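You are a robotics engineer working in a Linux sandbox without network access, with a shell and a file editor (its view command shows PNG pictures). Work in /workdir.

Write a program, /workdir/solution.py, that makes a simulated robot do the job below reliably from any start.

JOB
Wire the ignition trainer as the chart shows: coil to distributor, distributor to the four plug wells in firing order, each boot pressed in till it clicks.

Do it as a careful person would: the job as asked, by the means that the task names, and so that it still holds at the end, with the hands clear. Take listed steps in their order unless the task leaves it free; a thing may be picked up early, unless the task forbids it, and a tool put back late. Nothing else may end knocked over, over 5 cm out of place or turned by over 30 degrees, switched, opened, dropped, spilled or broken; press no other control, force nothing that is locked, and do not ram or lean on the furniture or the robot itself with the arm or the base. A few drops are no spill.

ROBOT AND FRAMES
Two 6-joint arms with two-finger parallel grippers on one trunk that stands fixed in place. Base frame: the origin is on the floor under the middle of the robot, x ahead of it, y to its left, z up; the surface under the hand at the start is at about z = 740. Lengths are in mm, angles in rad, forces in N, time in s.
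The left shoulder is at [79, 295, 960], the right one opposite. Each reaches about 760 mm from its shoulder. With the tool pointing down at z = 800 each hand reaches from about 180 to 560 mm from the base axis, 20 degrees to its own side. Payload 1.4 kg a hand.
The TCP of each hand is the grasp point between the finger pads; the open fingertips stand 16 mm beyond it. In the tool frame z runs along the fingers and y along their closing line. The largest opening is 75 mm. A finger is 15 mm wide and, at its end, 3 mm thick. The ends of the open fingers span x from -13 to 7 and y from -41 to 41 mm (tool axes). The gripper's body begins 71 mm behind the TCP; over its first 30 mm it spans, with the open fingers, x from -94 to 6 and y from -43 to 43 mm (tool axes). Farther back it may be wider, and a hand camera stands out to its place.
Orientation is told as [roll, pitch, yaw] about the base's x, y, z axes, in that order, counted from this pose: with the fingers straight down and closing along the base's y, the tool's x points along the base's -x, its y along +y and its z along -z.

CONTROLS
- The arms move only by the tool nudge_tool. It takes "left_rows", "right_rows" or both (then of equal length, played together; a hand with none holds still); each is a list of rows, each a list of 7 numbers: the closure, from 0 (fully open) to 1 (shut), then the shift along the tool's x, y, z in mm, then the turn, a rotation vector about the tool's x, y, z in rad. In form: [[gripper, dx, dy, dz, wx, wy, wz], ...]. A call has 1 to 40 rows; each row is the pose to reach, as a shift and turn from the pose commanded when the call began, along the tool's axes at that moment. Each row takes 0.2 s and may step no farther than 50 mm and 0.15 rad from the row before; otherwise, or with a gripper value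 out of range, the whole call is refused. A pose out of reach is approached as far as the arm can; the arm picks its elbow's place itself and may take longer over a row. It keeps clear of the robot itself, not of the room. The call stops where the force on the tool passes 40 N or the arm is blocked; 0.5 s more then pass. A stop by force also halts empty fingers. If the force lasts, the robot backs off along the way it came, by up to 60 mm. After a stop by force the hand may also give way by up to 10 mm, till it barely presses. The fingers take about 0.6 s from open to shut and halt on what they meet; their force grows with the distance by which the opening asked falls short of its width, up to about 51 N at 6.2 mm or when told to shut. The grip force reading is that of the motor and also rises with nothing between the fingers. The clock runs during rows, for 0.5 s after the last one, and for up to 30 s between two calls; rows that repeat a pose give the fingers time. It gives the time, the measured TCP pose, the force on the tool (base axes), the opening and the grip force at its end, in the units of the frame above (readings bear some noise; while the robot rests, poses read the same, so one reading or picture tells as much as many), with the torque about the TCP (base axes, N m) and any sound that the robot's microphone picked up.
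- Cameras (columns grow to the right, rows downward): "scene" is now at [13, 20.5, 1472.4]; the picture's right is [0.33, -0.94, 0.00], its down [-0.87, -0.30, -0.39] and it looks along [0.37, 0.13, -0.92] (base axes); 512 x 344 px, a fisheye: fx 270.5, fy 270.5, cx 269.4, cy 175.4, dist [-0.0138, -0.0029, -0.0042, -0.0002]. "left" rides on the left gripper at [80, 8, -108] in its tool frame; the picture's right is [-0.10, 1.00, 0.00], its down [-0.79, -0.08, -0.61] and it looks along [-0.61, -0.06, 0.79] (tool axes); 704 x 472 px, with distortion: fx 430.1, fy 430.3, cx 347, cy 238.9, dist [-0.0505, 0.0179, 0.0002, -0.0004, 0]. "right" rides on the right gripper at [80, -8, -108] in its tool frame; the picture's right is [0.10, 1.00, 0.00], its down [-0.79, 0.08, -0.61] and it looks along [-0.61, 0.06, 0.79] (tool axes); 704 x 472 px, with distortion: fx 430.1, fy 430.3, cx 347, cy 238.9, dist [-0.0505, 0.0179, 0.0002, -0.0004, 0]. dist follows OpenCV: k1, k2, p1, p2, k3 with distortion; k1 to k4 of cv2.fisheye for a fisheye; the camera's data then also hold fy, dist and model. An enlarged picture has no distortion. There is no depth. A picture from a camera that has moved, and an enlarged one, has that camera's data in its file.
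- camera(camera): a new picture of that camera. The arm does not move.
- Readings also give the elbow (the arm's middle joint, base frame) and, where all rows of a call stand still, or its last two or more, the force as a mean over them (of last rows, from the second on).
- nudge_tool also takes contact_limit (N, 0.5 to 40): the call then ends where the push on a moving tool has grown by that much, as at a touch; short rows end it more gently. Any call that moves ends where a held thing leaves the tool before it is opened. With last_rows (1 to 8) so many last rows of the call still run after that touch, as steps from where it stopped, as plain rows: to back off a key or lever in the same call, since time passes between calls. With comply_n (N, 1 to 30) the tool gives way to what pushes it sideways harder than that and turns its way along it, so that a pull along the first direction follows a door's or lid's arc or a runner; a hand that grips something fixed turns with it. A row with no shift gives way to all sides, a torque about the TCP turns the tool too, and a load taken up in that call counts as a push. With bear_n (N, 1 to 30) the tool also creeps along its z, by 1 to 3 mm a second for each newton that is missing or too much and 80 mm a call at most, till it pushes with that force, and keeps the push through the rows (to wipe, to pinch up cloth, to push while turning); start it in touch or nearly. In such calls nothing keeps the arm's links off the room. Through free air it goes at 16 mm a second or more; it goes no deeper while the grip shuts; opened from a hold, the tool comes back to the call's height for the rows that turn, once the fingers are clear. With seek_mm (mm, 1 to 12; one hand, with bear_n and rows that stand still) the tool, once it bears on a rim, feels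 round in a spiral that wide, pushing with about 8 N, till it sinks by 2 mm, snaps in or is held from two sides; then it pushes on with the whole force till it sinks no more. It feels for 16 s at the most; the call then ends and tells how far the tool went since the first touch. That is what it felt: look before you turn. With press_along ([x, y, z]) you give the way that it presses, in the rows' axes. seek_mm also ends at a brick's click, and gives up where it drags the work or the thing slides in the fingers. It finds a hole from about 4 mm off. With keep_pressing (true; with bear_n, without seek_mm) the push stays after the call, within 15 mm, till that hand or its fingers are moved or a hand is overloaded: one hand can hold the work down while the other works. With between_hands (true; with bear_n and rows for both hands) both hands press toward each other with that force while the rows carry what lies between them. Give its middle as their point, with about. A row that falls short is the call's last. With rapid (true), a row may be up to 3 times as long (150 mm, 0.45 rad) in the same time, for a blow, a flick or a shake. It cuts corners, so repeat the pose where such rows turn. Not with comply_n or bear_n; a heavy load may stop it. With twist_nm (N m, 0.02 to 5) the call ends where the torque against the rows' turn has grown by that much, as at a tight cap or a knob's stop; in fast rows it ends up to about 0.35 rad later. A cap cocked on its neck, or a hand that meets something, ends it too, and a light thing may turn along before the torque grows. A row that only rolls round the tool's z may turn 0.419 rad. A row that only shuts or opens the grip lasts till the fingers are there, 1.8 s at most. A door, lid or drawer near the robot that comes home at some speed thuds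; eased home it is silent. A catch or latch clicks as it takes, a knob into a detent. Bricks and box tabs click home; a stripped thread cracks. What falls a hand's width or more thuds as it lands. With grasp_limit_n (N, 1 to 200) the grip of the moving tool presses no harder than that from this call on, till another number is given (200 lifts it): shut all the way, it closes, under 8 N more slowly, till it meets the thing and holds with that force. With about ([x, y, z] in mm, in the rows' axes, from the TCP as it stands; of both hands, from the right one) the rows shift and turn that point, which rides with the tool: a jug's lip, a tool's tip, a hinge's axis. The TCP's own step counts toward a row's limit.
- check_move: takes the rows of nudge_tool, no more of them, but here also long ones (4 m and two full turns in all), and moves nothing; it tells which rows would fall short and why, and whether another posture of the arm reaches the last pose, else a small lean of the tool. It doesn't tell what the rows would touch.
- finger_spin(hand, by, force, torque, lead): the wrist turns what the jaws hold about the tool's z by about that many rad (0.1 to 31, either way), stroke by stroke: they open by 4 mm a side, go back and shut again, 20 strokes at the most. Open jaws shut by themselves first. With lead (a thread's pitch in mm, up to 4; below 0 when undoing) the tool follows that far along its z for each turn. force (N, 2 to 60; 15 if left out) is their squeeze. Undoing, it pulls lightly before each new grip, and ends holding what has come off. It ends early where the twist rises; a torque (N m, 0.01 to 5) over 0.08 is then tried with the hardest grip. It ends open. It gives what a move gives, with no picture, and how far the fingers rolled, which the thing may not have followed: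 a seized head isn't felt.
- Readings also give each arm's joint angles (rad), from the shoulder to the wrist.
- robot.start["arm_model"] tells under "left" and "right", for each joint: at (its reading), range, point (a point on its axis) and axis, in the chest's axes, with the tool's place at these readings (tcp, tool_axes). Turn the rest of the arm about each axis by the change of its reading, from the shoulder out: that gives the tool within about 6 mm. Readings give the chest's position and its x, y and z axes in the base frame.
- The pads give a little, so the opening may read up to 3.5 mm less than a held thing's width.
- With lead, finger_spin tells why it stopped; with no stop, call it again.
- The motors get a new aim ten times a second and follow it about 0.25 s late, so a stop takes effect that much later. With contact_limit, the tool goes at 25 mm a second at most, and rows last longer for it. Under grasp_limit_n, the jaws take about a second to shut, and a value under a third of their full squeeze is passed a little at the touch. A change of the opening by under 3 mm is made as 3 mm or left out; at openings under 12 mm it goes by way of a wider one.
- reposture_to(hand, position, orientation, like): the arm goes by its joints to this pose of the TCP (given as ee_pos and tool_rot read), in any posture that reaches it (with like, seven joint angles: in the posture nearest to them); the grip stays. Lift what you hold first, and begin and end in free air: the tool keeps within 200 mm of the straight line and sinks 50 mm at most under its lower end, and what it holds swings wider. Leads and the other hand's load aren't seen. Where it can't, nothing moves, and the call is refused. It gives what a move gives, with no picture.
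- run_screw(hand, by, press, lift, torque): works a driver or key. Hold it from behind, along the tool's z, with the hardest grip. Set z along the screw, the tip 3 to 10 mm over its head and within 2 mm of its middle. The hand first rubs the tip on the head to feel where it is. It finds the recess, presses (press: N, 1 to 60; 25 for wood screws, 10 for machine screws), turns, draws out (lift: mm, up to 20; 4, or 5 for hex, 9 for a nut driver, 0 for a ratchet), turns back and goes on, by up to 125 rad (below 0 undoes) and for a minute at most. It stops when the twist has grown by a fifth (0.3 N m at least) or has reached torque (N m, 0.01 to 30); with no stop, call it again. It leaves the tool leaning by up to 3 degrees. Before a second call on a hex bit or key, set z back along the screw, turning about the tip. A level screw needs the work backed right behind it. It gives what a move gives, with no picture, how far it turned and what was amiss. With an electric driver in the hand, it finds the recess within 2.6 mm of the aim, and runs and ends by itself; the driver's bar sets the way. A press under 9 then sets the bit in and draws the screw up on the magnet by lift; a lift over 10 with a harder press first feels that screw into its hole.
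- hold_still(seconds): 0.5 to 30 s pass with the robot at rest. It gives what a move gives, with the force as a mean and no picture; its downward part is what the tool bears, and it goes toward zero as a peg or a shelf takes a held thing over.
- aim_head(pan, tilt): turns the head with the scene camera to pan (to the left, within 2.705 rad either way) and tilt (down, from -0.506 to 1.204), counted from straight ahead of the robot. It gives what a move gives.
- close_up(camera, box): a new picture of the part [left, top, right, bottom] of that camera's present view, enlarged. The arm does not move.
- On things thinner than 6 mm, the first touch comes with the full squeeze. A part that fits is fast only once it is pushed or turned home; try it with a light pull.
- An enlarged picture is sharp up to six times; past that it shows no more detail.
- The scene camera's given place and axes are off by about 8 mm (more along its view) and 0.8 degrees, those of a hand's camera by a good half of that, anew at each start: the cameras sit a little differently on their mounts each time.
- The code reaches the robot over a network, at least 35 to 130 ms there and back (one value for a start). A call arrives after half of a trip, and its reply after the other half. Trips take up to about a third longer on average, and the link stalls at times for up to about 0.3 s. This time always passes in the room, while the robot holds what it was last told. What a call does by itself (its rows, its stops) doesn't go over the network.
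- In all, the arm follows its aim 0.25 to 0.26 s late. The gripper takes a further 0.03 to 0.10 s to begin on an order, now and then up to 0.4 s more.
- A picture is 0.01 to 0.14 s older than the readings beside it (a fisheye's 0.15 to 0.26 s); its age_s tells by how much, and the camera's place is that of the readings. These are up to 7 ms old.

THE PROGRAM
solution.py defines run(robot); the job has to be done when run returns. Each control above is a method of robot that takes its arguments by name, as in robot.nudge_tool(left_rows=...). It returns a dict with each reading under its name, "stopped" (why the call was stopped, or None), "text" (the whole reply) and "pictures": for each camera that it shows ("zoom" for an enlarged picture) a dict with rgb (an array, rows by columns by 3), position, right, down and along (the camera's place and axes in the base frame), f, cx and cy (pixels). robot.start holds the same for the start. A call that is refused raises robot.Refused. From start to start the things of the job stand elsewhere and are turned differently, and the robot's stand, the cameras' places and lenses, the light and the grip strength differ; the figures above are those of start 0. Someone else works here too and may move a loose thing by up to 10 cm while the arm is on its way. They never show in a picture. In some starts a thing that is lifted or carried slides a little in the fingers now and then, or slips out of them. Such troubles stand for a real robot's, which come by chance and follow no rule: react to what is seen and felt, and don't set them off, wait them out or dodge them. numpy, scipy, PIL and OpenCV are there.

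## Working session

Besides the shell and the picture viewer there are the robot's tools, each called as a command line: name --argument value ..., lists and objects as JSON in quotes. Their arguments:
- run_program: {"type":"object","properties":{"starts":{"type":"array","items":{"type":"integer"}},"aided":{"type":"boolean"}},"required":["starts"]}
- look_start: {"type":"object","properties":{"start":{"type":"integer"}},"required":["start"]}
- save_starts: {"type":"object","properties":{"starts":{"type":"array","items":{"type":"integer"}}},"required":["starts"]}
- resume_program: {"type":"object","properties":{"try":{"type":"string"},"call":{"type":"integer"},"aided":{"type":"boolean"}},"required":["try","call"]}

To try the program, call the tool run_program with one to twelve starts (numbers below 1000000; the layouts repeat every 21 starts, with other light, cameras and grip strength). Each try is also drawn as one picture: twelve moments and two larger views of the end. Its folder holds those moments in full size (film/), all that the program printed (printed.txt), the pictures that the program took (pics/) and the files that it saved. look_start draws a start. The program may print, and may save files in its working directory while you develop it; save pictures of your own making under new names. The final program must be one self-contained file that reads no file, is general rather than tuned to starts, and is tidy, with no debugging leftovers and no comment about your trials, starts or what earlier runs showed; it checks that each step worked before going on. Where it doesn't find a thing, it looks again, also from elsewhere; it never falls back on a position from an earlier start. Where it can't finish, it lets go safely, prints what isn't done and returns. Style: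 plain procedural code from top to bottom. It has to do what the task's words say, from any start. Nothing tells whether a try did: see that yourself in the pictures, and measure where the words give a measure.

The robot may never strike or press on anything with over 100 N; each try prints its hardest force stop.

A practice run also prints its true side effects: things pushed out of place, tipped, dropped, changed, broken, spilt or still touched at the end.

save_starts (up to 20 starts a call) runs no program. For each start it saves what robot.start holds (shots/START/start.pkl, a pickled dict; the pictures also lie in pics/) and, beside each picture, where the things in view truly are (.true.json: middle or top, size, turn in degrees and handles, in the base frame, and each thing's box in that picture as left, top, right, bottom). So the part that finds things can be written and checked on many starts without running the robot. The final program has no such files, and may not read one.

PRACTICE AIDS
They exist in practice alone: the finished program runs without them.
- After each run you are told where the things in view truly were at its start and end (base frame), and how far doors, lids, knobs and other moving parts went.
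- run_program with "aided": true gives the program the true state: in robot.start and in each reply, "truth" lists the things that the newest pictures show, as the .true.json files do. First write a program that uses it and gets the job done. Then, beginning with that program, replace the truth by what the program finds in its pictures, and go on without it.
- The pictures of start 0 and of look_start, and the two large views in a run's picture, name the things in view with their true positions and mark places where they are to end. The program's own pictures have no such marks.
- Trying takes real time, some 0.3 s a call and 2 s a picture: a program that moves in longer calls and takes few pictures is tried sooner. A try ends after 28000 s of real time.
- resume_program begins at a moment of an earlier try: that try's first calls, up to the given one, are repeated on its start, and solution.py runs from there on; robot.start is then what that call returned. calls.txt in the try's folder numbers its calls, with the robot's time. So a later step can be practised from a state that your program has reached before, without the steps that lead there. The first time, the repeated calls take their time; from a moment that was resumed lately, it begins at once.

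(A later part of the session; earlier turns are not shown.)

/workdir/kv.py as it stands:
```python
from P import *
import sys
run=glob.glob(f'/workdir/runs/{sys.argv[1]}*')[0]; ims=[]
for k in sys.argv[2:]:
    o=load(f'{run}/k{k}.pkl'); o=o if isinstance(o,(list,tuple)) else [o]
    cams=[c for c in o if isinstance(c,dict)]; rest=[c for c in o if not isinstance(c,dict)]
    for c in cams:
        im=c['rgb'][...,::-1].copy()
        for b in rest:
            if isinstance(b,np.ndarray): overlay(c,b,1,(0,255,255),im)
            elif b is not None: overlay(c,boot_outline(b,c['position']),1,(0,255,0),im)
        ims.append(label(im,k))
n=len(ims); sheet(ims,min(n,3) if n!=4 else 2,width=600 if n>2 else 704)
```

run_program --starts '[8,5,6,1]'

```text
start 8: the program ran to its end; ended at 1005 s after 559 calls; force stops 0; side effects: none; picture: runs/040_start8/film.png
truly, at the start (base frame, mm): blue coil lead middle [427.0, 233.0, 745.0]; short boot middle [415.0, 380.0, 749.0], turned 5.0 degrees; short boot middle [439.0, 86.0, 749.0], turned -176.0 degrees; shortest red lead middle [397.0, -238.0, 745.0]; short boot middle [442.0, -76.0, 749.0], turned -15.0 degrees; long boot middle [358.0, -411.0, 749.0], turned 169.0 degrees; short red lead middle [430.0, -98.0, 751.0]; short boot middle [393.0, 111.0, 749.0], turned -170.0 degrees; long boot middle [475.0, -316.0, 759.0], turned 20.0 degrees; long red lead middle [358.0, -20.0, 744.0]; short boot middle [358.0, 253.0, 749.0], turned 2.0 degrees; long boot middle [358.0, -303.0, 749.0], turned 180.0 degrees; longest red lead middle [311.0, 57.0, 744.0]; short boot middle [313.0, 379.0, 749.0], turned 100.0 degrees; long boot middle [310.0, -277.0, 749.0], turned -1.0 degrees
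truly, at the end (base frame, mm): blue coil lead middle [554.0, 177.0, 934.0]; short boot middle [545.0, 227.0, 851.0], turned -36.0 degrees; short boot middle [546.0, 123.0, 857.0], turned -149.0 degrees; shortest red lead middle [544.0, 53.0, 923.0]; short boot middle [520.0, 99.0, 843.0], turned 9.0 degrees; long boot middle [545.0, -3.0, 812.0], turned -134.0 degrees; short red lead middle [548.0, -3.0, 938.0]; short boot middle [570.0, 98.0, 843.0], turned 8.0 degrees; long boot middle [545.0, -91.0, 812.0], turned -133.0 degrees; long red lead middle [542.0, -21.0, 953.0]; short boot middle [521.0, 148.0, 843.0], turned -16.0 degrees; long boot middle [545.0, -179.0, 812.0], turned 132.0 degrees; longest red lead middle [533.0, -53.0, 958.0]; short boot middle [569.0, 148.0, 843.0], turned -44.0 degrees; long boot middle [545.0, -267.0, 812.0], turned 99.0 degrees; thermostat carton middle [375.0, 635.0, 754.0], turned -84.0 degrees
Setback with lead 4: the right hand has taken its boot badly
All five leads are plugged in.

start 5: the program ran to its end; ended at 1030 s after 598 calls; force stops 1, the hardest at 43 N; side effects: none; picture: runs/040_start5/film.png
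truly, at the start (base frame, mm): blue coil lead middle [345.0, 169.0, 745.0]; short boot middle [311.0, 312.0, 749.0], turned 13.0 degrees; short boot middle [381.0, 26.0, 749.0], turned -166.0 degrees; shortest red lead middle [384.0, -209.0, 745.0]; short boot middle [394.0, -42.0, 749.0], turned 1.0 degrees; long boot middle [375.0, -387.0, 749.0], turned -2.0 degrees; short red lead middle [361.0, -73.0, 748.0]; short boot middle [380.0, 138.0, 749.0], turned 174.0 degrees; long boot middle [367.0, -295.0, 749.0], turned 3.0 degrees; long red lead middle [313.0, -45.0, 744.0]; short boot middle [318.0, 228.0, 749.0], turned 0.0 degrees; long boot middle [313.0, -328.0, 749.0], turned 180.0 degrees; longest red lead middle [283.0, 81.0, 744.0]; short boot middle [303.0, 403.0, 749.0], turned 170.0 degrees; long boot middle [262.0, -251.0, 749.0], turned -3.0 degrees
truly, at the end (base frame, mm): blue coil lead middle [507.0, 176.0, 934.0]; short boot middle [495.0, 227.0, 851.0], turned -27.0 degrees; short boot middle [496.0, 123.0, 857.0], turned -171.0 degrees; shortest red lead middle [487.0, 45.0, 924.0]; short boot middle [470.0, 98.0, 843.0], turned -10.0 degrees; long boot middle [495.0, -3.0, 812.0], turned -113.0 degrees; short red lead middle [446.0, 29.0, 886.0]; short boot middle [389.0, 143.0, 761.0], turned 4.0 degrees; long boot middle [495.0, -91.0, 812.0], turned -136.0 degrees; long red lead middle [484.0, -22.0, 950.0]; short boot middle [470.0, 147.0, 843.0], turned 73.0 degrees; long boot middle [495.0, -179.0, 813.0], turned -156.0 degrees; longest red lead middle [483.0, -56.0, 959.0]; short boot middle [520.0, 148.0, 843.0], turned -43.0 degrees; long boot middle [495.0, -267.0, 812.0], turned 96.0 degrees; thermostat carton middle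 [325.0, 635.0, 754.0], turned -84.0 degrees
Setback with lead 2: the left arm was stopped on its way
Setback with lead 2: a boot has slid in the right hand
Setback with lead 2: the right hand has missed a boot
Setback with lead 2: the right hand has missed a boot
Setback with lead 2: the right hand has missed a boot
Giving up: the right hand has missed a boot
Not done: lead 2.

start 6: the program ran to its end; ended at 938 s after 531 calls; force stops 0; side effects: none; picture: runs/040_start6/film.png
truly, at the start (base frame, mm): blue coil lead middle [354.0, 230.0, 745.0]; short boot middle [324.0, 374.0, 749.0], turned 8.0 degrees; short boot middle [400.0, 90.0, 749.0], turned -156.0 degrees; shortest red lead middle [337.0, -164.0, 751.0]; short boot middle [377.0, -1.0, 749.0], turned 169.0 degrees; long boot middle [298.0, -338.0, 749.0], turned -14.0 degrees; short red lead middle [442.0, 38.0, 782.0]; short boot middle [400.0, 244.0, 749.0], turned -171.0 degrees; long boot middle [491.0, -177.0, 805.0], turned 9.0 degrees; long red lead middle [349.0, -67.0, 748.0]; short boot middle [318.0, 205.0, 749.0], turned -171.0 degrees; long boot middle [381.0, -348.0, 749.0], turned 4.0 degrees; longest red lead middle [276.0, 58.0, 744.0]; short boot middle [261.0, 380.0, 749.0], turned 5.0 degrees; long boot middle [291.0, -275.0, 749.0], turned -178.0 degrees
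truly, at the end (base frame, mm): blue coil lead middle [505.0, 226.0, 934.0]; short boot middle [495.0, 277.0, 851.0], turned -24.0 degrees; short boot middle [495.0, 173.0, 857.0], turned -178.0 degrees; shortest red lead middle [490.0, 95.0, 923.0]; short boot middle [470.0, 149.0, 843.0], turned 167.0 degrees; long boot middle [496.0, 47.0, 813.0], turned 12.0 degrees; short red lead middle [498.0, 49.0, 938.0]; short boot middle [520.0, 148.0, 842.0], turned 119.0 degrees; long boot middle [495.0, -41.0, 812.0], turned 96.0 degrees; long red lead middle [486.0, 28.0, 951.0]; short boot middle [470.0, 198.0, 843.0], turned 13.0 degrees; long boot middle [495.0, -129.0, 813.0], turned -97.0 degrees; longest red lead middle [483.0, -3.0, 958.0]; short boot middle [520.0, 198.0, 843.0], turned -26.0 degrees; long boot middle [495.0, -216.0, 812.0], turned 76.0 degrees; thermostat carton middle [325.0, 685.0, 754.0], turned -84.0 degrees
All five leads are plugged in.

start 1: the program ran to its end; ended at 1581 s after 918 calls; force stops 0; side effects: none; picture: runs/040_start1/film.png
truly, at the start (base frame, mm): blue coil lead middle [386.0, 318.0, 745.0]; short boot middle [382.0, 466.0, 749.0], turned 2.0 degrees; short boot middle [389.0, 171.0, 749.0], turned -179.0 degrees; shortest red lead middle [375.0, -79.0, 745.0]; short boot middle [368.0, 89.0, 749.0], turned 4.0 degrees; long boot middle [384.0, -257.0, 749.0], turned -177.0 degrees; short red lead middle [342.0, 118.0, 745.0]; short boot middle [346.0, 330.0, 749.0], turned 5.0 degrees; long boot middle [337.0, -105.0, 749.0], turned 152.0 degrees; long red lead middle [308.0, 80.0, 744.0]; short boot middle [308.0, 353.0, 749.0], turned 2.0 degrees; long boot middle [308.0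, -203.0, 749.0], turned 180.0 degrees; longest red lead middle [261.0, 176.0, 744.0]; short boot middle [273.0, 498.0, 749.0], turned 98.0 degrees; long boot middle [248.0, -157.0, 749.0], turned -2.0 degrees
truly, at the end (base frame, mm): blue coil lead middle [507.0, 278.0, 934.0]; short boot middle [496.0, 223.0, 857.0], turned 48.0 degrees; short boot middle [495.0, 327.0, 851.0], turned 126.0 degrees; shortest red lead middle [496.0, 150.0, 923.0]; short boot middle [470.0, 199.0, 843.0], turned -8.0 degrees; long boot middle [495.0, 97.0, 812.0], turned -173.0 degrees; short red lead middle [495.0, 97.0, 939.0]; short boot middle [520.0, 198.0, 843.0], turned 9.0 degrees; long boot middle [495.0, 9.0, 812.0], turned -121.0 degrees; long red lead middle [494.0, 76.0, 953.0]; short boot middle [471.0, 248.0, 843.0], turned -8.0 degrees; long boot middle [495.0, -78.0, 813.0], turned 125.0 degrees; longest red lead middle [481.0, 41.0, 960.0]; short boot middle [519.0, 248.0, 844.0], turned 59.0 degrees; long boot middle [495.0, -167.0, 813.0], turned -153.0 degrees; thermostat carton middle [325.0, 735.0, 754.0], turned -84.0 degrees
Setback with lead 2: a boot has slipped out of the right hand
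Setback with lead 2: a boot does not go into well 2
Setback with lead 2: a boot does not go into well 2
All five leads are plugged in.
```

```bash
cd /workdir; rm -rf parts_040; cp -r parts parts_040; awk '/STEP lead 2/{f=1} f' runs/040_start5/log.txt | grep -v "option\|trainer\| aim\|hanging\|spot\| low \| above\|hover" | cut -c1-260 | head -60
```

```text
 472 STEP lead 2 [] 792.9 
 472 CHECKPOINT begin2472 
 479 survey ['l0.8:21.0', 's0.7:21.0'] [] [k138]
 482 lying right 0.93 [ 1.07 -4.14  0.98] [-0.03 -1.    0.02] [-0.08 -1.   -0.  ] [k139]
 484 at grip [ 0.82 -0.65 -1.6 ] [-0.  0. -0.] 
 485 opening 10.7 50.2 
 486 STEP lead 2 ['right'] 825.9 
 487 hoist 0.41 [ 332.16 -195.78 1151.37] [ 0.07 -1.    0.  ] [ 0.78 -0.19 -0.6 ] 0.36 
 490 held right 0.7 [35.02  0.66 27.15] 59.87 -0.05 0.53 10.7 [k140]
 490 grip right 6.83 1.55 
 499 final [324.28  -5.86 873.36] [ 0.02  0.16 -0.99] 
 502 at grip [ 0.51  0.03 -1.44] [ 0. -0. -0.] 
 503 opening 5.2 50.5 
 503 STEP lead 2 ['left', 'right'] 863.8 
 506 held right 0.72 [32.85  0.29 32.89] 60.92 -0.0 0.34 10.7 [k145]
 506 grip right 14.63 -1.42 
 506 CHECKPOINT frontwell2 
 510 held right 0.93 [34.65  0.14 29.07] 61.12 0.0 0.02 16.4 [k146]
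 513 held right 0.93 [34.59  0.16 29.06] 60.9 0.0 0.01 16.6 [k148]
 516 held right 0.92 [34.52  0.08 29.13] 60.87 -0.0 0.0 16.6 
 518   well 2 down [ 1.6   0.02 -2.26] tilt [-0.4  0. ] wind [ 1 12 -2  6 -1  5] droop [ 0  8 -4 -6 -3  4] 884 
 519   ! nudge_tool None ['heard: snap'] 
 519   well 2 F20 [  2.77  -0.86 -21.08] tilt [ 0.6 -0.2] wind [ 0 -5  0 12  3  4] droop [ 0  8 -4 -6 -3  4] 889 
 520 [k152]
 523 back True [-3.33  1.99 -5.02] [2.5, 1.6, -2.9] 
 524 back True [ -9.33   4.4  -12.21] [5.2, 5.9, -4.6] 
 525 back True [ 5.57 -1.94  7.03] [-0.7, -0.2, 2.1] 
 525 STEP lead 2 ['left'] 897.5 
 539 final [338.57  59.09 877.29] [ 0.09 -0.02 -1.  ] 
 542 at grip [-0.58 -1.02 -3.92] [ 0.01  0.   -0.  ] 
 543 opening 14.3 49.8 
 544 [k159]
 547   ! nudge_tool stopped in row 7 (left hand): the force on the tool passed its limit at 43 N (the readings are from after the stop) (hand on the other arm); the commanded pose is now the measured one ['stopped in row 7 (left hand): the force on the tool pa
 549 TROUBLE the left arm was stopped on its way [k160]
 549 STEP lead 2 ['right'] 935.0 
 552 held right 0.13 [32.79 -0.86 24.87] 65.78 -0.03 0.28 10.4 [k161]
 556 TROUBLE a boot has slid in the right hand [k162]
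 556 STEP lead 2 [] 945.4 
 563 at grip [-19.25  30.08  11.17] [-0.07 -0.02  0.02] 
 564 opening 0.0 38.0 
 567 TROUBLE the right hand has missed a boot [k163]
 567 STEP lead 2 [] 972.4 
 568 back True [-14.78  28.66   0.1 ] [0.8, -0.7, -1.3] 
 569 back True [-16.52  30.54  -0.75] [-0.6, 0.4, 0.0] 
 570 back True [-17.93  32.9   -5.39] [1.6, 0.4, -0.4] 
 576 at grip [-19.06  30.67  11.76] [-0.08 -0.03  0.02] 
 577 opening 0.0 38.5 
 580 TROUBLE the right hand has missed a boot [k164]
 580 STEP lead 2 [] 994.8 
 581 back True [-11.9   26.35   2.17] [0.2, 0.1, 0.8] 
 582 back True [-12.47  30.26  -0.06] [1.1, 0.7, 0.1] 
 583 back True [-12.17  31.72  -1.36] [-1.1, 0.6, -0.6] 
 589 at grip [-21.16  31.12  12.31] [-0.08 -0.03  0.02] 
 590 opening 0.0 38.3 
 593 TROUBLE the right hand has missed a boot [k165]
 594 back True [-13.09  30.5    0.32] [-1.4, -0.6, 2.1] 
 595 back True [-14.25  32.13  -2.9 ] [-2.2, 0.9, 0.0] 
 596 back True [-17.58  31.49  -3.44] [-1.3, 0.8, 0.2] 
 598 END 1029.7 [k166]
```

View /workdir/runs/040_start5/film.png

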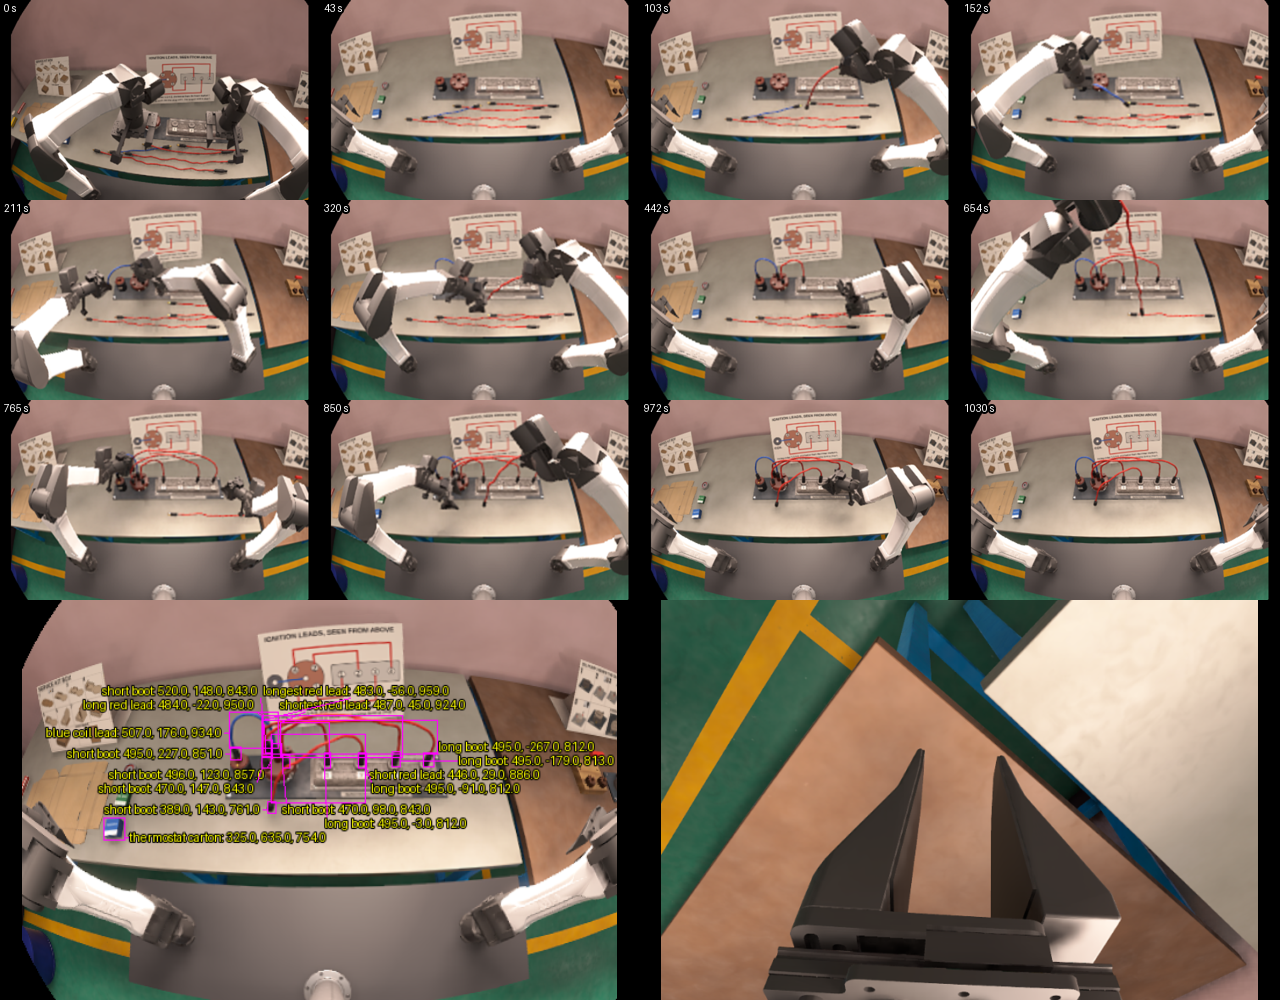

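```bash
cd /workdir && sed -n '/^54[2-9]/p' runs/040_start5/calls.txt | cut -c1-200; grep "^ 547" runs/040_start5/log.txt | cut -c200-900; python kv.py 040_start5 158 159 160 161 163 152; ls runs/040_start5 | head -30 | tr '\n' ' '; ls runs/040_start5/film | tr '\n' ' '
```

```text
542 921.4 s nudge_tool
543 923.0 s nudge_tool
544 923.1 s close_up
545 929.2 s nudge_tool
546 931.3 s nudge_tool
547 933.6 s nudge_tool
548 935.0 s reposture_to
549 935.0 s camera
 one ['stopped in row 7 (left hand): the force on the tool passed its limit at 43 N (the readings are from after the stop) (hand on the other arm); the commanded pose is now the measured one'] 
calls.txt cp_begin1134.pkl cp_begin2472.pkl cp_begin3228.pkl cp_begin4363.pkl cp_begind32.pkl cp_begind50.pkl cp_cal.pkl cp_frontcentre.pkl cp_frontcoil.pkl cp_fronttower1.pkl cp_fronttower3.pkl cp_fronttower4.pkl cp_frontwell1.pkl cp_frontwell2.pkl cp_frontwell3.pkl cp_frontwell4.pkl film film.png k0.pkl k1.pkl k10.pkl k100.pkl k101.pkl k102.pkl k103.pkl k104.pkl k105.pkl k106.pkl k107.pkl 00_0s.png 01_43s.png 02_103s.png 03_152s.png 04_211s.png 05_320s.png 06_442s.png 07_654s.png 08_765s.png 09_850s.png 10_972s.png 11_1030s.png 
```

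View /workdir/v/m.png

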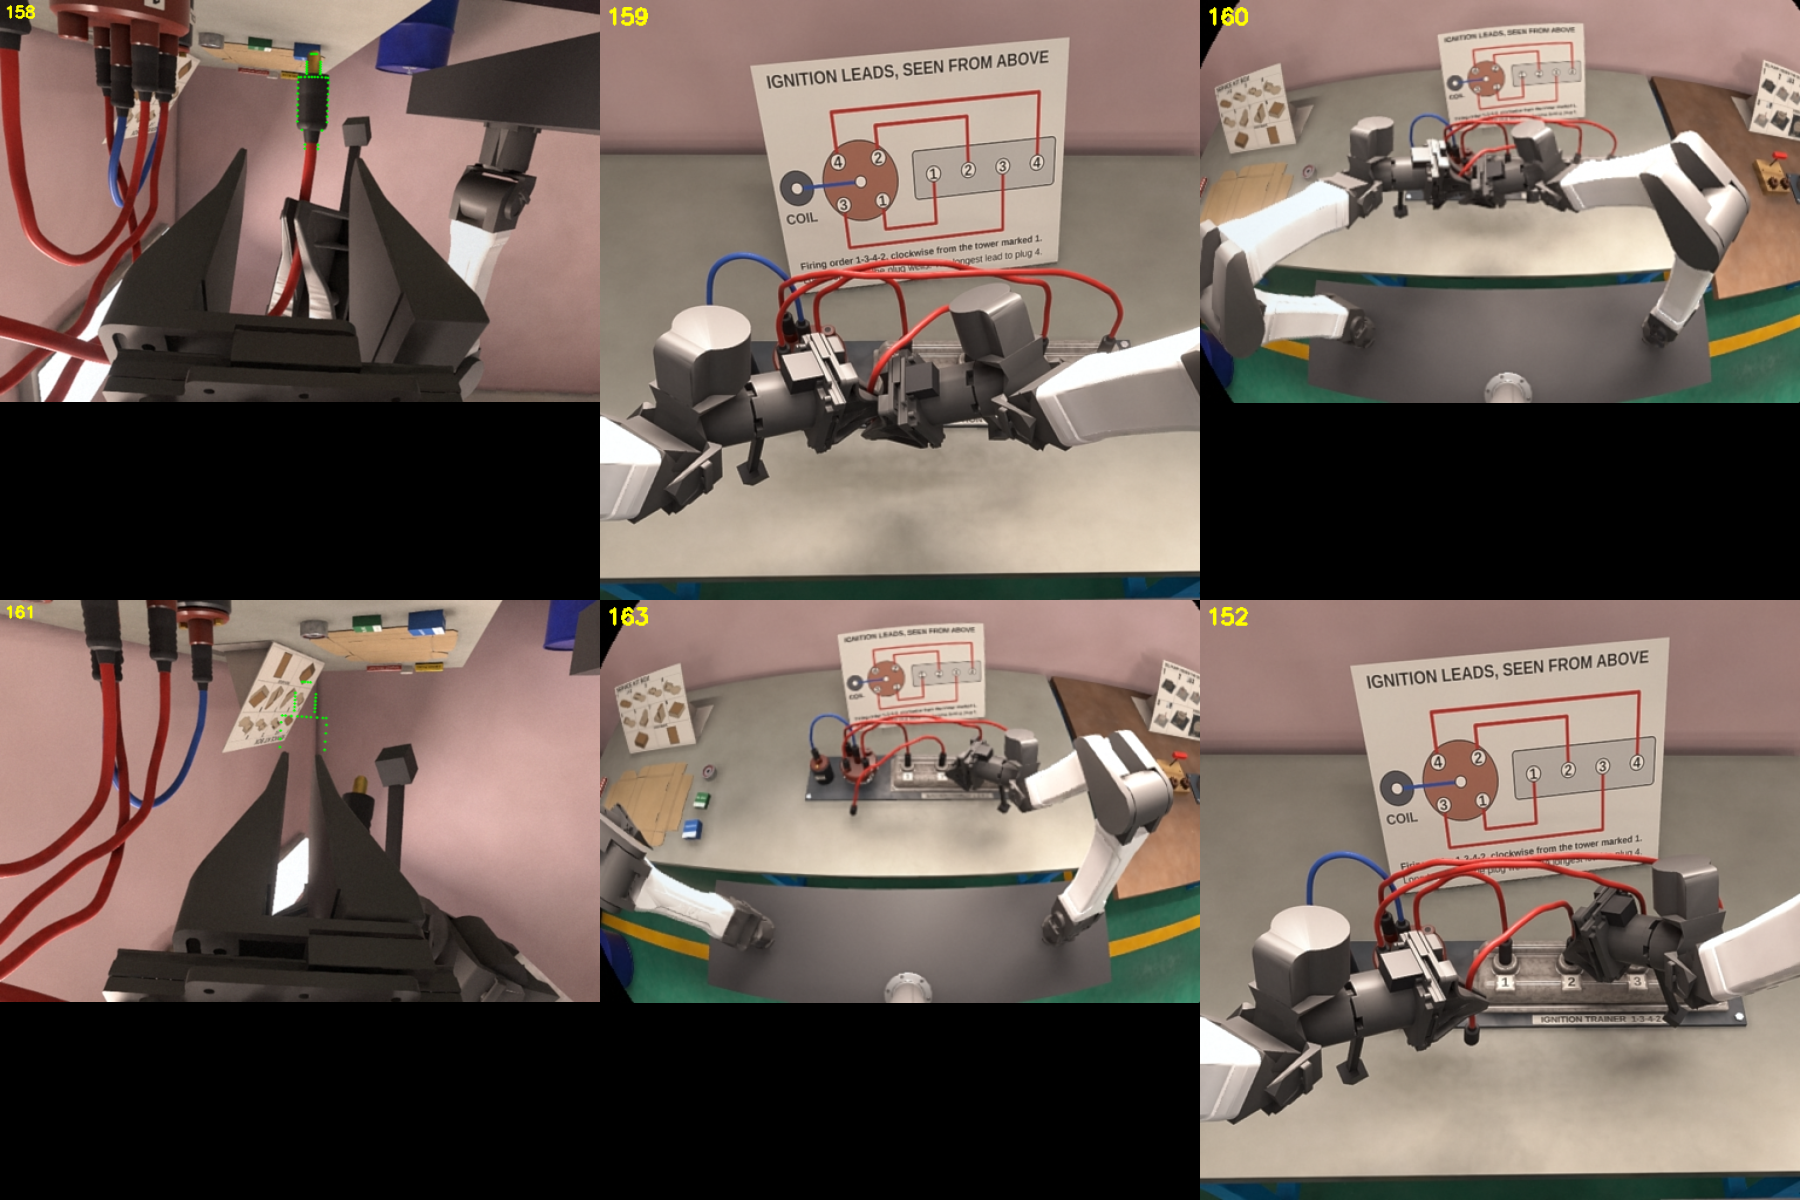

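```bash
cd /workdir && grep -h " opening" runs/039_*/log.txt runs/040_*/log.txt | awk '{printf "%s ",$3}'; echo; awk '/STEP lead 2/{f=1} f' runs/040_start1/log.txt | grep -v "option\| aim\|hanging\|spot\| low \|held right 0.[89]" | cut -c1-150 | head -100
```

```text
10.5 10.5 10.5 10.5 10.2 10.5 10.5 10.5 10.2 10.5 5.8 10.5 10.1 10.1 10.5 10.1 10.1 10.5 10.5 10.1 10.5 5.9 10.4 10.4 10.4 10.1 10.4 10.4 10.4 10.4 10.4 5.8 10.7 10.2 10.2 10.2 10.6 16.3 10.6 10.2 10.1 10.1 10.1 10.1 10.1 10.5 10.5 10.5 10.1 5.5 12.1 16.8 5.9 11.3 10.4 10.4 10.7 10.4 10.4 11.4 10.4 10.4 10.7 10.7 5.2 14.3 0.0 0.0 0.0 10.3 10.3 10.3 10.1 10.4 10.4 10.4 10.4 10.3 10.3 10.4 5.5 10.4 10.2 10.2 10.2 10.6 10.2 10.2 10.2 10.2 9.6 10.2 10.2 10.6 5.8 10.2 
 440 STEP lead 2 [] 747.5 
 440 CHECKPOINT begin2440 
 447 survey ['l0.8:21.0', 's0.8:21.0'] [] [k128]
 450 lying right 0.82 [ 0.89  3.69 -1.43] [-0.01 -1.    0.01] [-0.06 -1.    0.  ] [k129]
 453 at grip [ 0.03  0.48 -5.49] [-0.  0.  0.] 
 454 opening 10.1 58.3 
 455 STEP lead 2 ['right'] 783.0 
 456 hoist 0.37 [ 331.91 -196.31 1155.04] [ 0.07 -1.    0.  ] [ 0.73 -0.05 -0.69] 0.36 
 459 held right 0.63 [42.16  1.04 26.85] 65.34 -0.02 0.55 10.1 [k130]
 459 grip right 7.49 7.41 
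 468 final [323.36 -12.   873.81] [ 0.02  0.14 -0.99] 
 471 at grip [ 0.33 -0.86 -0.36] [ 0. -0. -0.] 
 472 opening 5.5 58.1 
 472 STEP lead 2 ['left', 'right'] 819.8 
 475 held right 0.76 [42.12  0.1  27.72] 66.52 -0.0 0.35 10.1 [k135]
 475 grip right 9.43 6.92 
 475 CHECKPOINT frontwell2 
 480 trainer 0.8 0.81 [ 2.3  -1.14 -1.68] [k137]
 480   well 2 above [ 1.16 -2.25 19.74] tilt [ 1.  -0.1] wind [-1 -1 -6 -1 -2  3] droop [ 0 -2 -6 -3 -1  2] 832 
 483 trainer 0.73 0.93 [ 0.97  2.46 -0.93] [k139]
 483   well 2 hover [ 4.51 -0.08  9.82] tilt [ 0.5 -0.2] wind [  1   2 -10   4  -4   1] droop [ 0 -1 -8 -3 -2  2] 835 
 491 trainer 0.74 0.82 [ 0.4   0.58 -0.01] [k140]
 494 trainer 0.57 0.56 [1.11 2.72 0.32] [k141]
 494   well 2 down [ 2.66  1.02 -1.12] tilt [-1.2  0.2] wind [ 0 10 -3  0 -4  2] droop [ 0  0 -5 -4 -2  2] 849 
 495   ! nudge_tool None ['heard: snap'] 
 495   well 2 F20 [  5.04  -0.64 -19.89] tilt [ 0.8 -0.6] wind [ -5 -13   4  17  -9   4] droop [ 0  0 -5 -4 -2  2] 855 
 496 [k142]
 499 back True [-0.54  1.22  0.55] [-0.5, -0.5, 1.8] 
 500 back True [0.24 0.76 0.37] [-1.6, -0.6, 0.4] 
 501 back True [1.12 0.64 1.21] [0.9, -0.4, 0.9] 
 501 STEP lead 2 ['left'] 863.5 
 509 final [339.44 161.06 877.23] [ 0.06  0.06 -1.  ] 
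 511 at grip [-0.67  0.37 -2.54] [-0. -0. -0.] 
 512 opening 12.1 57.8 
 513 [k146]
 516   ! nudge_tool stopped in row 8 (right hand): the held thing left the tool; the commanded pose is now the measured one ['heard: thud', 'stopped i
 518 TROUBLE a boot has slipped out of the right hand [k147]
 518 STEP lead 2 [] 892.1 
 525 at grip [-3.24  0.15 -0.57] [ 0.   -0.01 -0.  ] 
 526 opening 16.8 58.1 
 527   ! nudge_tool None ['heard: pop'] 
 527 pulled 4 [ 1.66  0.33 13.68] 
 527 STEP lead 2 ['right'] 914.5 
 530 hoist 0.37 [ 336.27 -193.43 1152.27] [ 0.07 -1.    0.  ] [ 0.73 -0.04 -0.68] 0.39 
 533 held right 0.64 [35.58  1.61 29.5 ] 62.7 -0.01 0.13 16.8 [k148]
 533 grip right 11.13 1.04 
 542 final [328.48 -18.79 877.41] [ 0.01  0.11 -0.99] 
 544 at grip [-0.98  0.19 -0.14] [ 0. -0. -0.] 
 545 opening 5.9 58.2 
 545 STEP lead 2 ['left', 'right'] 954.5 
 548 grip right 4.83 3.24 
 548 CHECKPOINT frontwell2 
 553 trainer 0.79 0.86 [ 2.13  1.43 -2.19] [k155]
 553   well 2 above [ 4.72 -0.34 21.67] tilt [0.4 0. ] wind [ 7 -5  8  7 15 -6] droop [ 7 -8  7  6 13 -5] 967 
 556 trainer 0.75 0.81 [ 0.89  0.07 -0.31] [k157]
 556   well 2 hover [ 3.96  0.21 10.5 ] tilt [-0.  0.] wind [ 5 -6 12  0 14 -5] droop [ 7 -7  9  3 13 -5] 970 
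 559 trainer 0.85 0.9 [ 0.92 -0.11 -0.19] [k158]
 562 trainer 0.82 0.88 [ 0.15 -0.25 -0.03] [k159]
 564 trainer 0.72 0.72 [-0.03  0.66  0.55] [k160]
 564   well 2 down [ 0.06 -0.11 -0.97] tilt [-0.2  0.1] wind [ 6  2  8  7 12 -6] droop [ 7 -7  9  3 12 -5] 979 
 565   well 2 F20 [  4.95  -1.15 -14.06] tilt [ 1.4 -0.4] wind [ 8 -5 10 25 19 -4] droop [ 7 -7  9  3 12 -5] 985 
 566   well 2 F27 [  5.57   0.75 -14.21] tilt [ 1.1 -0.3] wind [ 3 -5 15 14 17 -6] droop [ 7 -7  9  3 12 -5] 991 
 567 pulled 4 [-2.14  1.64  0.89] 
 570 trainer 0.74 0.76 [-0.86 -0.62 -0.27] [k162]
 570   well 2 hover [3.04 2.23 9.28] tilt [-0.4  0.1] wind [  3 -10  10   9  16  -6] droop [ 6 -8  9  6 14 -5] 995 
 573 trainer 0.82 0.89 [ 0.31  0.52 -0.07] [k163]
 580 trainer 0.63 0.66 [-0.65  1.25  0.37] [k164]
 580   well 2 down [ 1.02  0.61 -1.12] tilt [-0.2 -0. ] wind [ 5  1 10 11 14 -6] droop [ 5 -7  9  5 12 -5] 1008 
 581   well 2 F20 [  5.15   0.14 -13.94] tilt [ 1.1 -0.2] wind [ 2 -3 15 16 16 -7] droop [ 5 -7  9  5 12 -5] 1014 
 582   well 2 F27 [  5.04   0.92 -14.5 ] tilt [ 1.2 -0.2] wind [ 2 -5 12 22 19 -7] droop [ 5 -7  9  5 12 -5] 1020 
 583 pulled 4 [ 3.06  3.55 -8.07] 
 584 pulled 10 [ 4.55  4.76 19.82] 
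 587 trainer 0.79 0.85 [-0.2  -1.04 -0.18] [k166]
 587   well 2 hover [ 1.01 -0.85  8.43] tilt [-0.6  0. ] wind [ 6 -8  9  7 14 -4] droop [ 5 -7  9  6 13 -5] 1028 
 590 trainer 0.81 0.87 [ 1.14 -0.34 -0.19] [k167]
 592 trainer 0.83 0.88 [-0.5   0.35  0.16] [k168]
 595 trainer 0.63 0.61 [0.12 0.98 0.05] [k169]
 595   well 2 down [-0.51  0.05 -0.92] tilt [-0.1  0.3] wind [ 6  3  9  8 16 -8] droop [ 5 -7  9  5 13 -6] 1037 
 596   well 2 F20 [ 5.88  0.92 -6.87] tilt [1.8 0. ] wind [  5  14  11  13  28 -11] droop [ 5 -7  9  5 13 -6] 1042 
 597   well 2 F27 [  5.38   0.28 -14.45] tilt [ 1.2 -0.3] wind [ 3 -5 13 21 18 -6] droop [ 5 -7  9  5 13 -6] 1049 
 598 pulled 4 [ 4.63  4.14 18.09] 
 601 trainer 0.77 0.82 [-0.98 -2.17 -0.26] [k171]
 601   well 2 hover [-0.57 -0.14  6.53] tilt [-0.5 -0. ] wind [  2 -11   6  11   7  -8] droop [ 5 -9  8  7 10 -7] 1053 
 605 trainer 0.82 0.86 [ 0.84  0.92 -0.01] [k172]
 608 trainer 0.86 0.87 [ 0.5  -0.08  0.08] [k173]
 612 trainer 0.59 0.62 [ 0.2  -0.05  0.12] [k174]
 612   well 2 down [ 2.98  0.06 -1.6 ] tilt [0.1 0.2] wind [ 5 -2  6 18 12 -8] droop [ 5 -7  5  6 12 -7] 1067 
 613   well 2 F20 [  4.67  -0.86 -13.68] tilt [ 1.  -0.4] wind [ 4 -1 12 12 14 -4] droop [ 5 -7  5  6 12 -7] 1072 
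 614   well 2 F27 [  4.7   -0.47 -14.18] tilt [ 1.  -0.3] wind [ 4 -3 12 13 15 -6] droop [ 5 -7  5  6 12 -7] 1079 
 615 pulled 4 [  3.63   2.17 -10.51] 
 616 pulled 10 [ 6.1   5.66 22.01] 
 619 trainer 0.74 0.7 [-1.82  0.26  0.08] [k176]
 619   well 2 hover [2.15 1.8  8.61] tilt [-0.9  0.1] wind [  5 -11  12   2  15  -7] droop [ 5 -8  9  5 13 -7] 1086 
 626 trainer 0.84 0.89 [ 0.62  0.99 -0.09] [k177]
 628 trainer 0.81 0.84 [ 0.19 -0.15 -0.55] [k178]
 630 trainer 0.65 0.65 [ 0.9  -0.36  0.85] [k179]
 630   well 2 down [-1.81 -0.46 -0.79] tilt [-0.5  0.3] wind [ 4  1 12  9 13 -7] droop [ 5 -8 11  5 13 -6] 1100 
 631   well 2 F20 [ 5.53  0.71 -5.66] tilt [ 2.  -0.2] wind [ 7 16  9 17 32 -7] droop [ 5 -8 11  5 13 -6] 1106 
 632   well 2 F27 [  5.09   0.12 -13.99] tilt [ 1.2 -0.4] wind [ 3 -5 16 17 18 -4] droop [ 5 -8 11  5 13 -6] 1112 
 633 pulled 4 [ 3.26  4.39 17.67] 
```

```bash
cd /workdir && awk '$1>633' runs/040_start1/log.txt | grep -v "option\| aim\|hanging\|spot\| low \|trainer\|hover\|pulled\| down " | grep -v "held right 0.[89]" | cut -c1-150 | head -60; awk '$1>545 && $1<570' runs/040_start1/log.txt | grep held; python kv.py 040_start1 152 154 156 160 161 147
```

```text
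 651   well 2 F20 [  4.58  -0.65 -13.63] tilt [ 1.  -0.5] wind [ 3 -2 14 16 16 -5] droop [ 5 -8  9  8 15 -7] 1139 
 652   well 2 F27 [  5.23   0.63 -14.23] tilt [ 1.  -0.5] wind [ 1 -5 15 17 17 -4] droop [ 5 -8  9  8 15 -7] 1146 
 654 TROUBLE a boot does not go into well 2 [k185]
 654 STEP lead 2 ['left', 'right'] 1148.3 
 659 grip right 5.77 2.81 
 659 CHECKPOINT frontwell2 
 664   well 2 above [ 3.92 -1.32 20.18] tilt [ 0.6 -0.3] wind [ 7 -7  5 10 13 -3] droop [ 6 -8  6  7 11 -5] 1161 
 680   well 2 F20 [  5.09   0.68 -14.46] tilt [ 1.1 -0.1] wind [ 2 -2 15 20 21 -8] droop [ 4 -5  9  8 14 -5] 1184 
 681   well 2 F27 [  5.03   0.77 -14.86] tilt [ 1.1 -0.1] wind [ 2 -3 15 21 23 -6] droop [ 4 -5  9  8 14 -5] 1190 
 695   well 2 F20 [  4.56  -0.45 -14.95] tilt [ 1.2 -0.4] wind [ 4 -3 10 22 16 -4] droop [ 5 -5  8  4 14 -5] 1210 
 696   well 2 F27 [  4.51   0.07 -14.98] tilt [ 1.  -0.3] wind [ 3 -3 12 17 18 -5] droop [ 5 -5  8  4 14 -5] 1217 
 708   well 2 F20 [ 5.55  0.71 -7.94] tilt [ 2.  -0.1] wind [ 6 11  9 24 29 -9] droop [ 6 -7 12  5 13 -6] 1235 
 709   well 2 F27 [  5.07  -0.22 -14.47] tilt [ 1.3 -0.5] wind [ 4 -5 15 24 19 -3] droop [ 6 -7 12  5 13 -6] 1242 
 724   well 2 F20 [  5.23   1.17 -13.58] tilt [ 1.1 -0.5] wind [ 0 -1 15 16 13 -5] droop [ 6 -6 10  6 12 -6] 1263 
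 725   well 2 F27 [  4.66   0.1  -14.89] tilt [ 1.  -0.4] wind [ 3 -4 16 15 15 -5] droop [ 6 -6 10  6 12 -6] 1270 
 741   well 2 F20 [ 4.84  0.85 -7.98] tilt [1.7 0.1] wind [  8  12  10  12  32 -10] droop [ 5 -7 10  2 12 -6] 1292 
 742   well 2 F27 [  4.7    1.24 -14.48] tilt [ 1.2 -0.4] wind [ 2 -4 11 19 18 -4] droop [ 5 -7 10  2 12 -6] 1299 
 757   well 2 F20 [  4.47  -0.44 -14.05] tilt [ 1.1 -0.5] wind [ 4 -2 15 14 16 -3] droop [ 6 -7 10  4 12 -6] 1321 
 758   well 2 F27 [  4.43  -0.16 -15.07] tilt [ 0.9 -0.4] wind [ 4 -4 17 11 16 -4] droop [ 6 -7 10  4 12 -6] 1328 
 760 TROUBLE a boot does not go into well 2 [k217]
 760 STEP lead 2 ['left', 'right'] 1330.4 
 765 grip right 5.32 2.92 
 765 CHECKPOINT frontwell2 
 770   well 2 above [ 4.15 -1.02 19.63] tilt [-0.3 -0.2] wind [ 5 -6  9 -1 12 -6] droop [ 9 -9  8  1 14 -7] 1343 
 784   well 2 F20 [  4.32  -0.03 -14.59] tilt [ 0.8 -0.7] wind [ 3 -3 15 11  7 -3] droop [ 9 -8  9  6 13 -7] 1364 
 785   well 2 F27 [  4.26  -0.11 -15.  ] tilt [ 0.7 -0.6] wind [ 4 -4 16  9  8 -3] droop [ 9 -8  9  6 13 -7] 1371 
 800   well 2 F20 [  4.05  -1.64 -15.51] tilt [ 1.1 -0.5] wind [ 9 -9 11 24 16 -5] droop [  8 -10  10   5  14  -7] 1394 
 801   well 2 F27 [  4.73  -0.21 -15.41] tilt [ 0.7 -0.3] wind [ 6 -9 21  6 18 -3] droop [  8 -10  10   5  14  -7] 1401 
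 812   well 2 F20 [ 6.47  1.2  -3.76] tilt [ 2.1 -0.2] wind [  6  18  11  13  26 -11] droop [  7 -10  11   3  13  -6] 1418 
 813   ! nudge_tool stopped in row 22 (right hand): the arm was blocked; the commanded pose is now the measured one ['stopped in row 22 (right hand): 
 814   well 2 F27 [  7.61   0.6  -14.81] tilt [ 2.1 -1.2] wind [0 1 2 0 3 0] droop [  7 -10  11   3  13  -6] 1423 
 830   well 2 F20 [  4.23  -0.34 -14.53] tilt [ 1.3 -0.6] wind [-1 -1 -3 22 -8 -2] droop [ 3 -6  1 -3 -2 -1] 1446 
 831   well 2 F27 [  4.12  -0.62 -15.46] tilt [ 1.1 -0.5] wind [ 0 -4  1 17 -4  0] droop [ 3 -6  1 -3 -2 -1] 1453 
 849   ! nudge_tool None ['heard: snap'] 
 849   well 2 F20 [  3.7   -1.64 -20.08] tilt [ 0.3 -0.7] wind [ -3 -13   6   4 -16   6] droop [ 1 -4 -5 -4 -4  1] 1476 
 850 [k246]
 853 back True [0.53 1.89 3.4 ] [-1.0, -0.1, -2.1] 
 854 back True [1.43 0.13 1.74] [-2.1, -0.9, -0.2] 
 855 back True [0.6  2.09 2.75] [-0.3, -1.4, -1.7] 
 855 STEP lead 2 ['left'] 1484.8 
 863 final [342.07 155.02 880.1 ] [ 0.09  0.01 -1.  ] 
 866 at grip [-0.38  0.86 -2.58] [ 0. -0.  0.] 
 867 opening 11.3 58.4 
 868 [k250]
 871 STEP lead 2 ['right'] 1513.7 
 874 held right 0.69 [36.19 -0.07 17.  ] 65.96 -0.01 0.36 10.1 [k251]
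 874 grip right 0.85 9.63 
 874 CHECKPOINT fronttower2 
 881   tower 2 above [-4.75 -1.43  9.43] tilt [-1.8  0.9] wind [  2  -8 -20 -77  -3  -1] droop [  1  -6 -17 -74  -3  -2] 1527 
 910   ! nudge_tool None ['heard: snap'] 
 910   tower 2 F20 [  0.02  -0.03 -13.78] tilt [-0.2  0.4] wind [  5   2  -6 -15   4  -7] droop [  1   7 -16  -4 -10  -5] 1564 
 911 [k264]
 914 back True [0.74 1.81 4.31] [-0.6, -0.1, -1.5] 
 915 back True [1.15 3.47 5.91] [0.4, 0.5, 0.0] 
 916 back True [0.88 2.8  6.22] [-1.0, -0.8, -0.5] 
 918 END 1580.8 [k265]
 548 held right 0.83 [37.17  0.2  24.89] 61.64 0.0 0.0 16.8 [k153]
 553 held right 0.91 [37.08  0.31 25.14] 61.87 0.01 0.0 16.8 [k154]
 556 held right 0.92 [37.06  0.4  25.16] 62.03 0.01 0.0 16.8 [k156]
 559 held right 0.87 [36.95  0.46 25.24] 61.54 0.0 -0.0 16.8 
 562 held right 0.88 [36.96  0.45 25.2 ] 61.39 0.0 -0.0 16.8 
```

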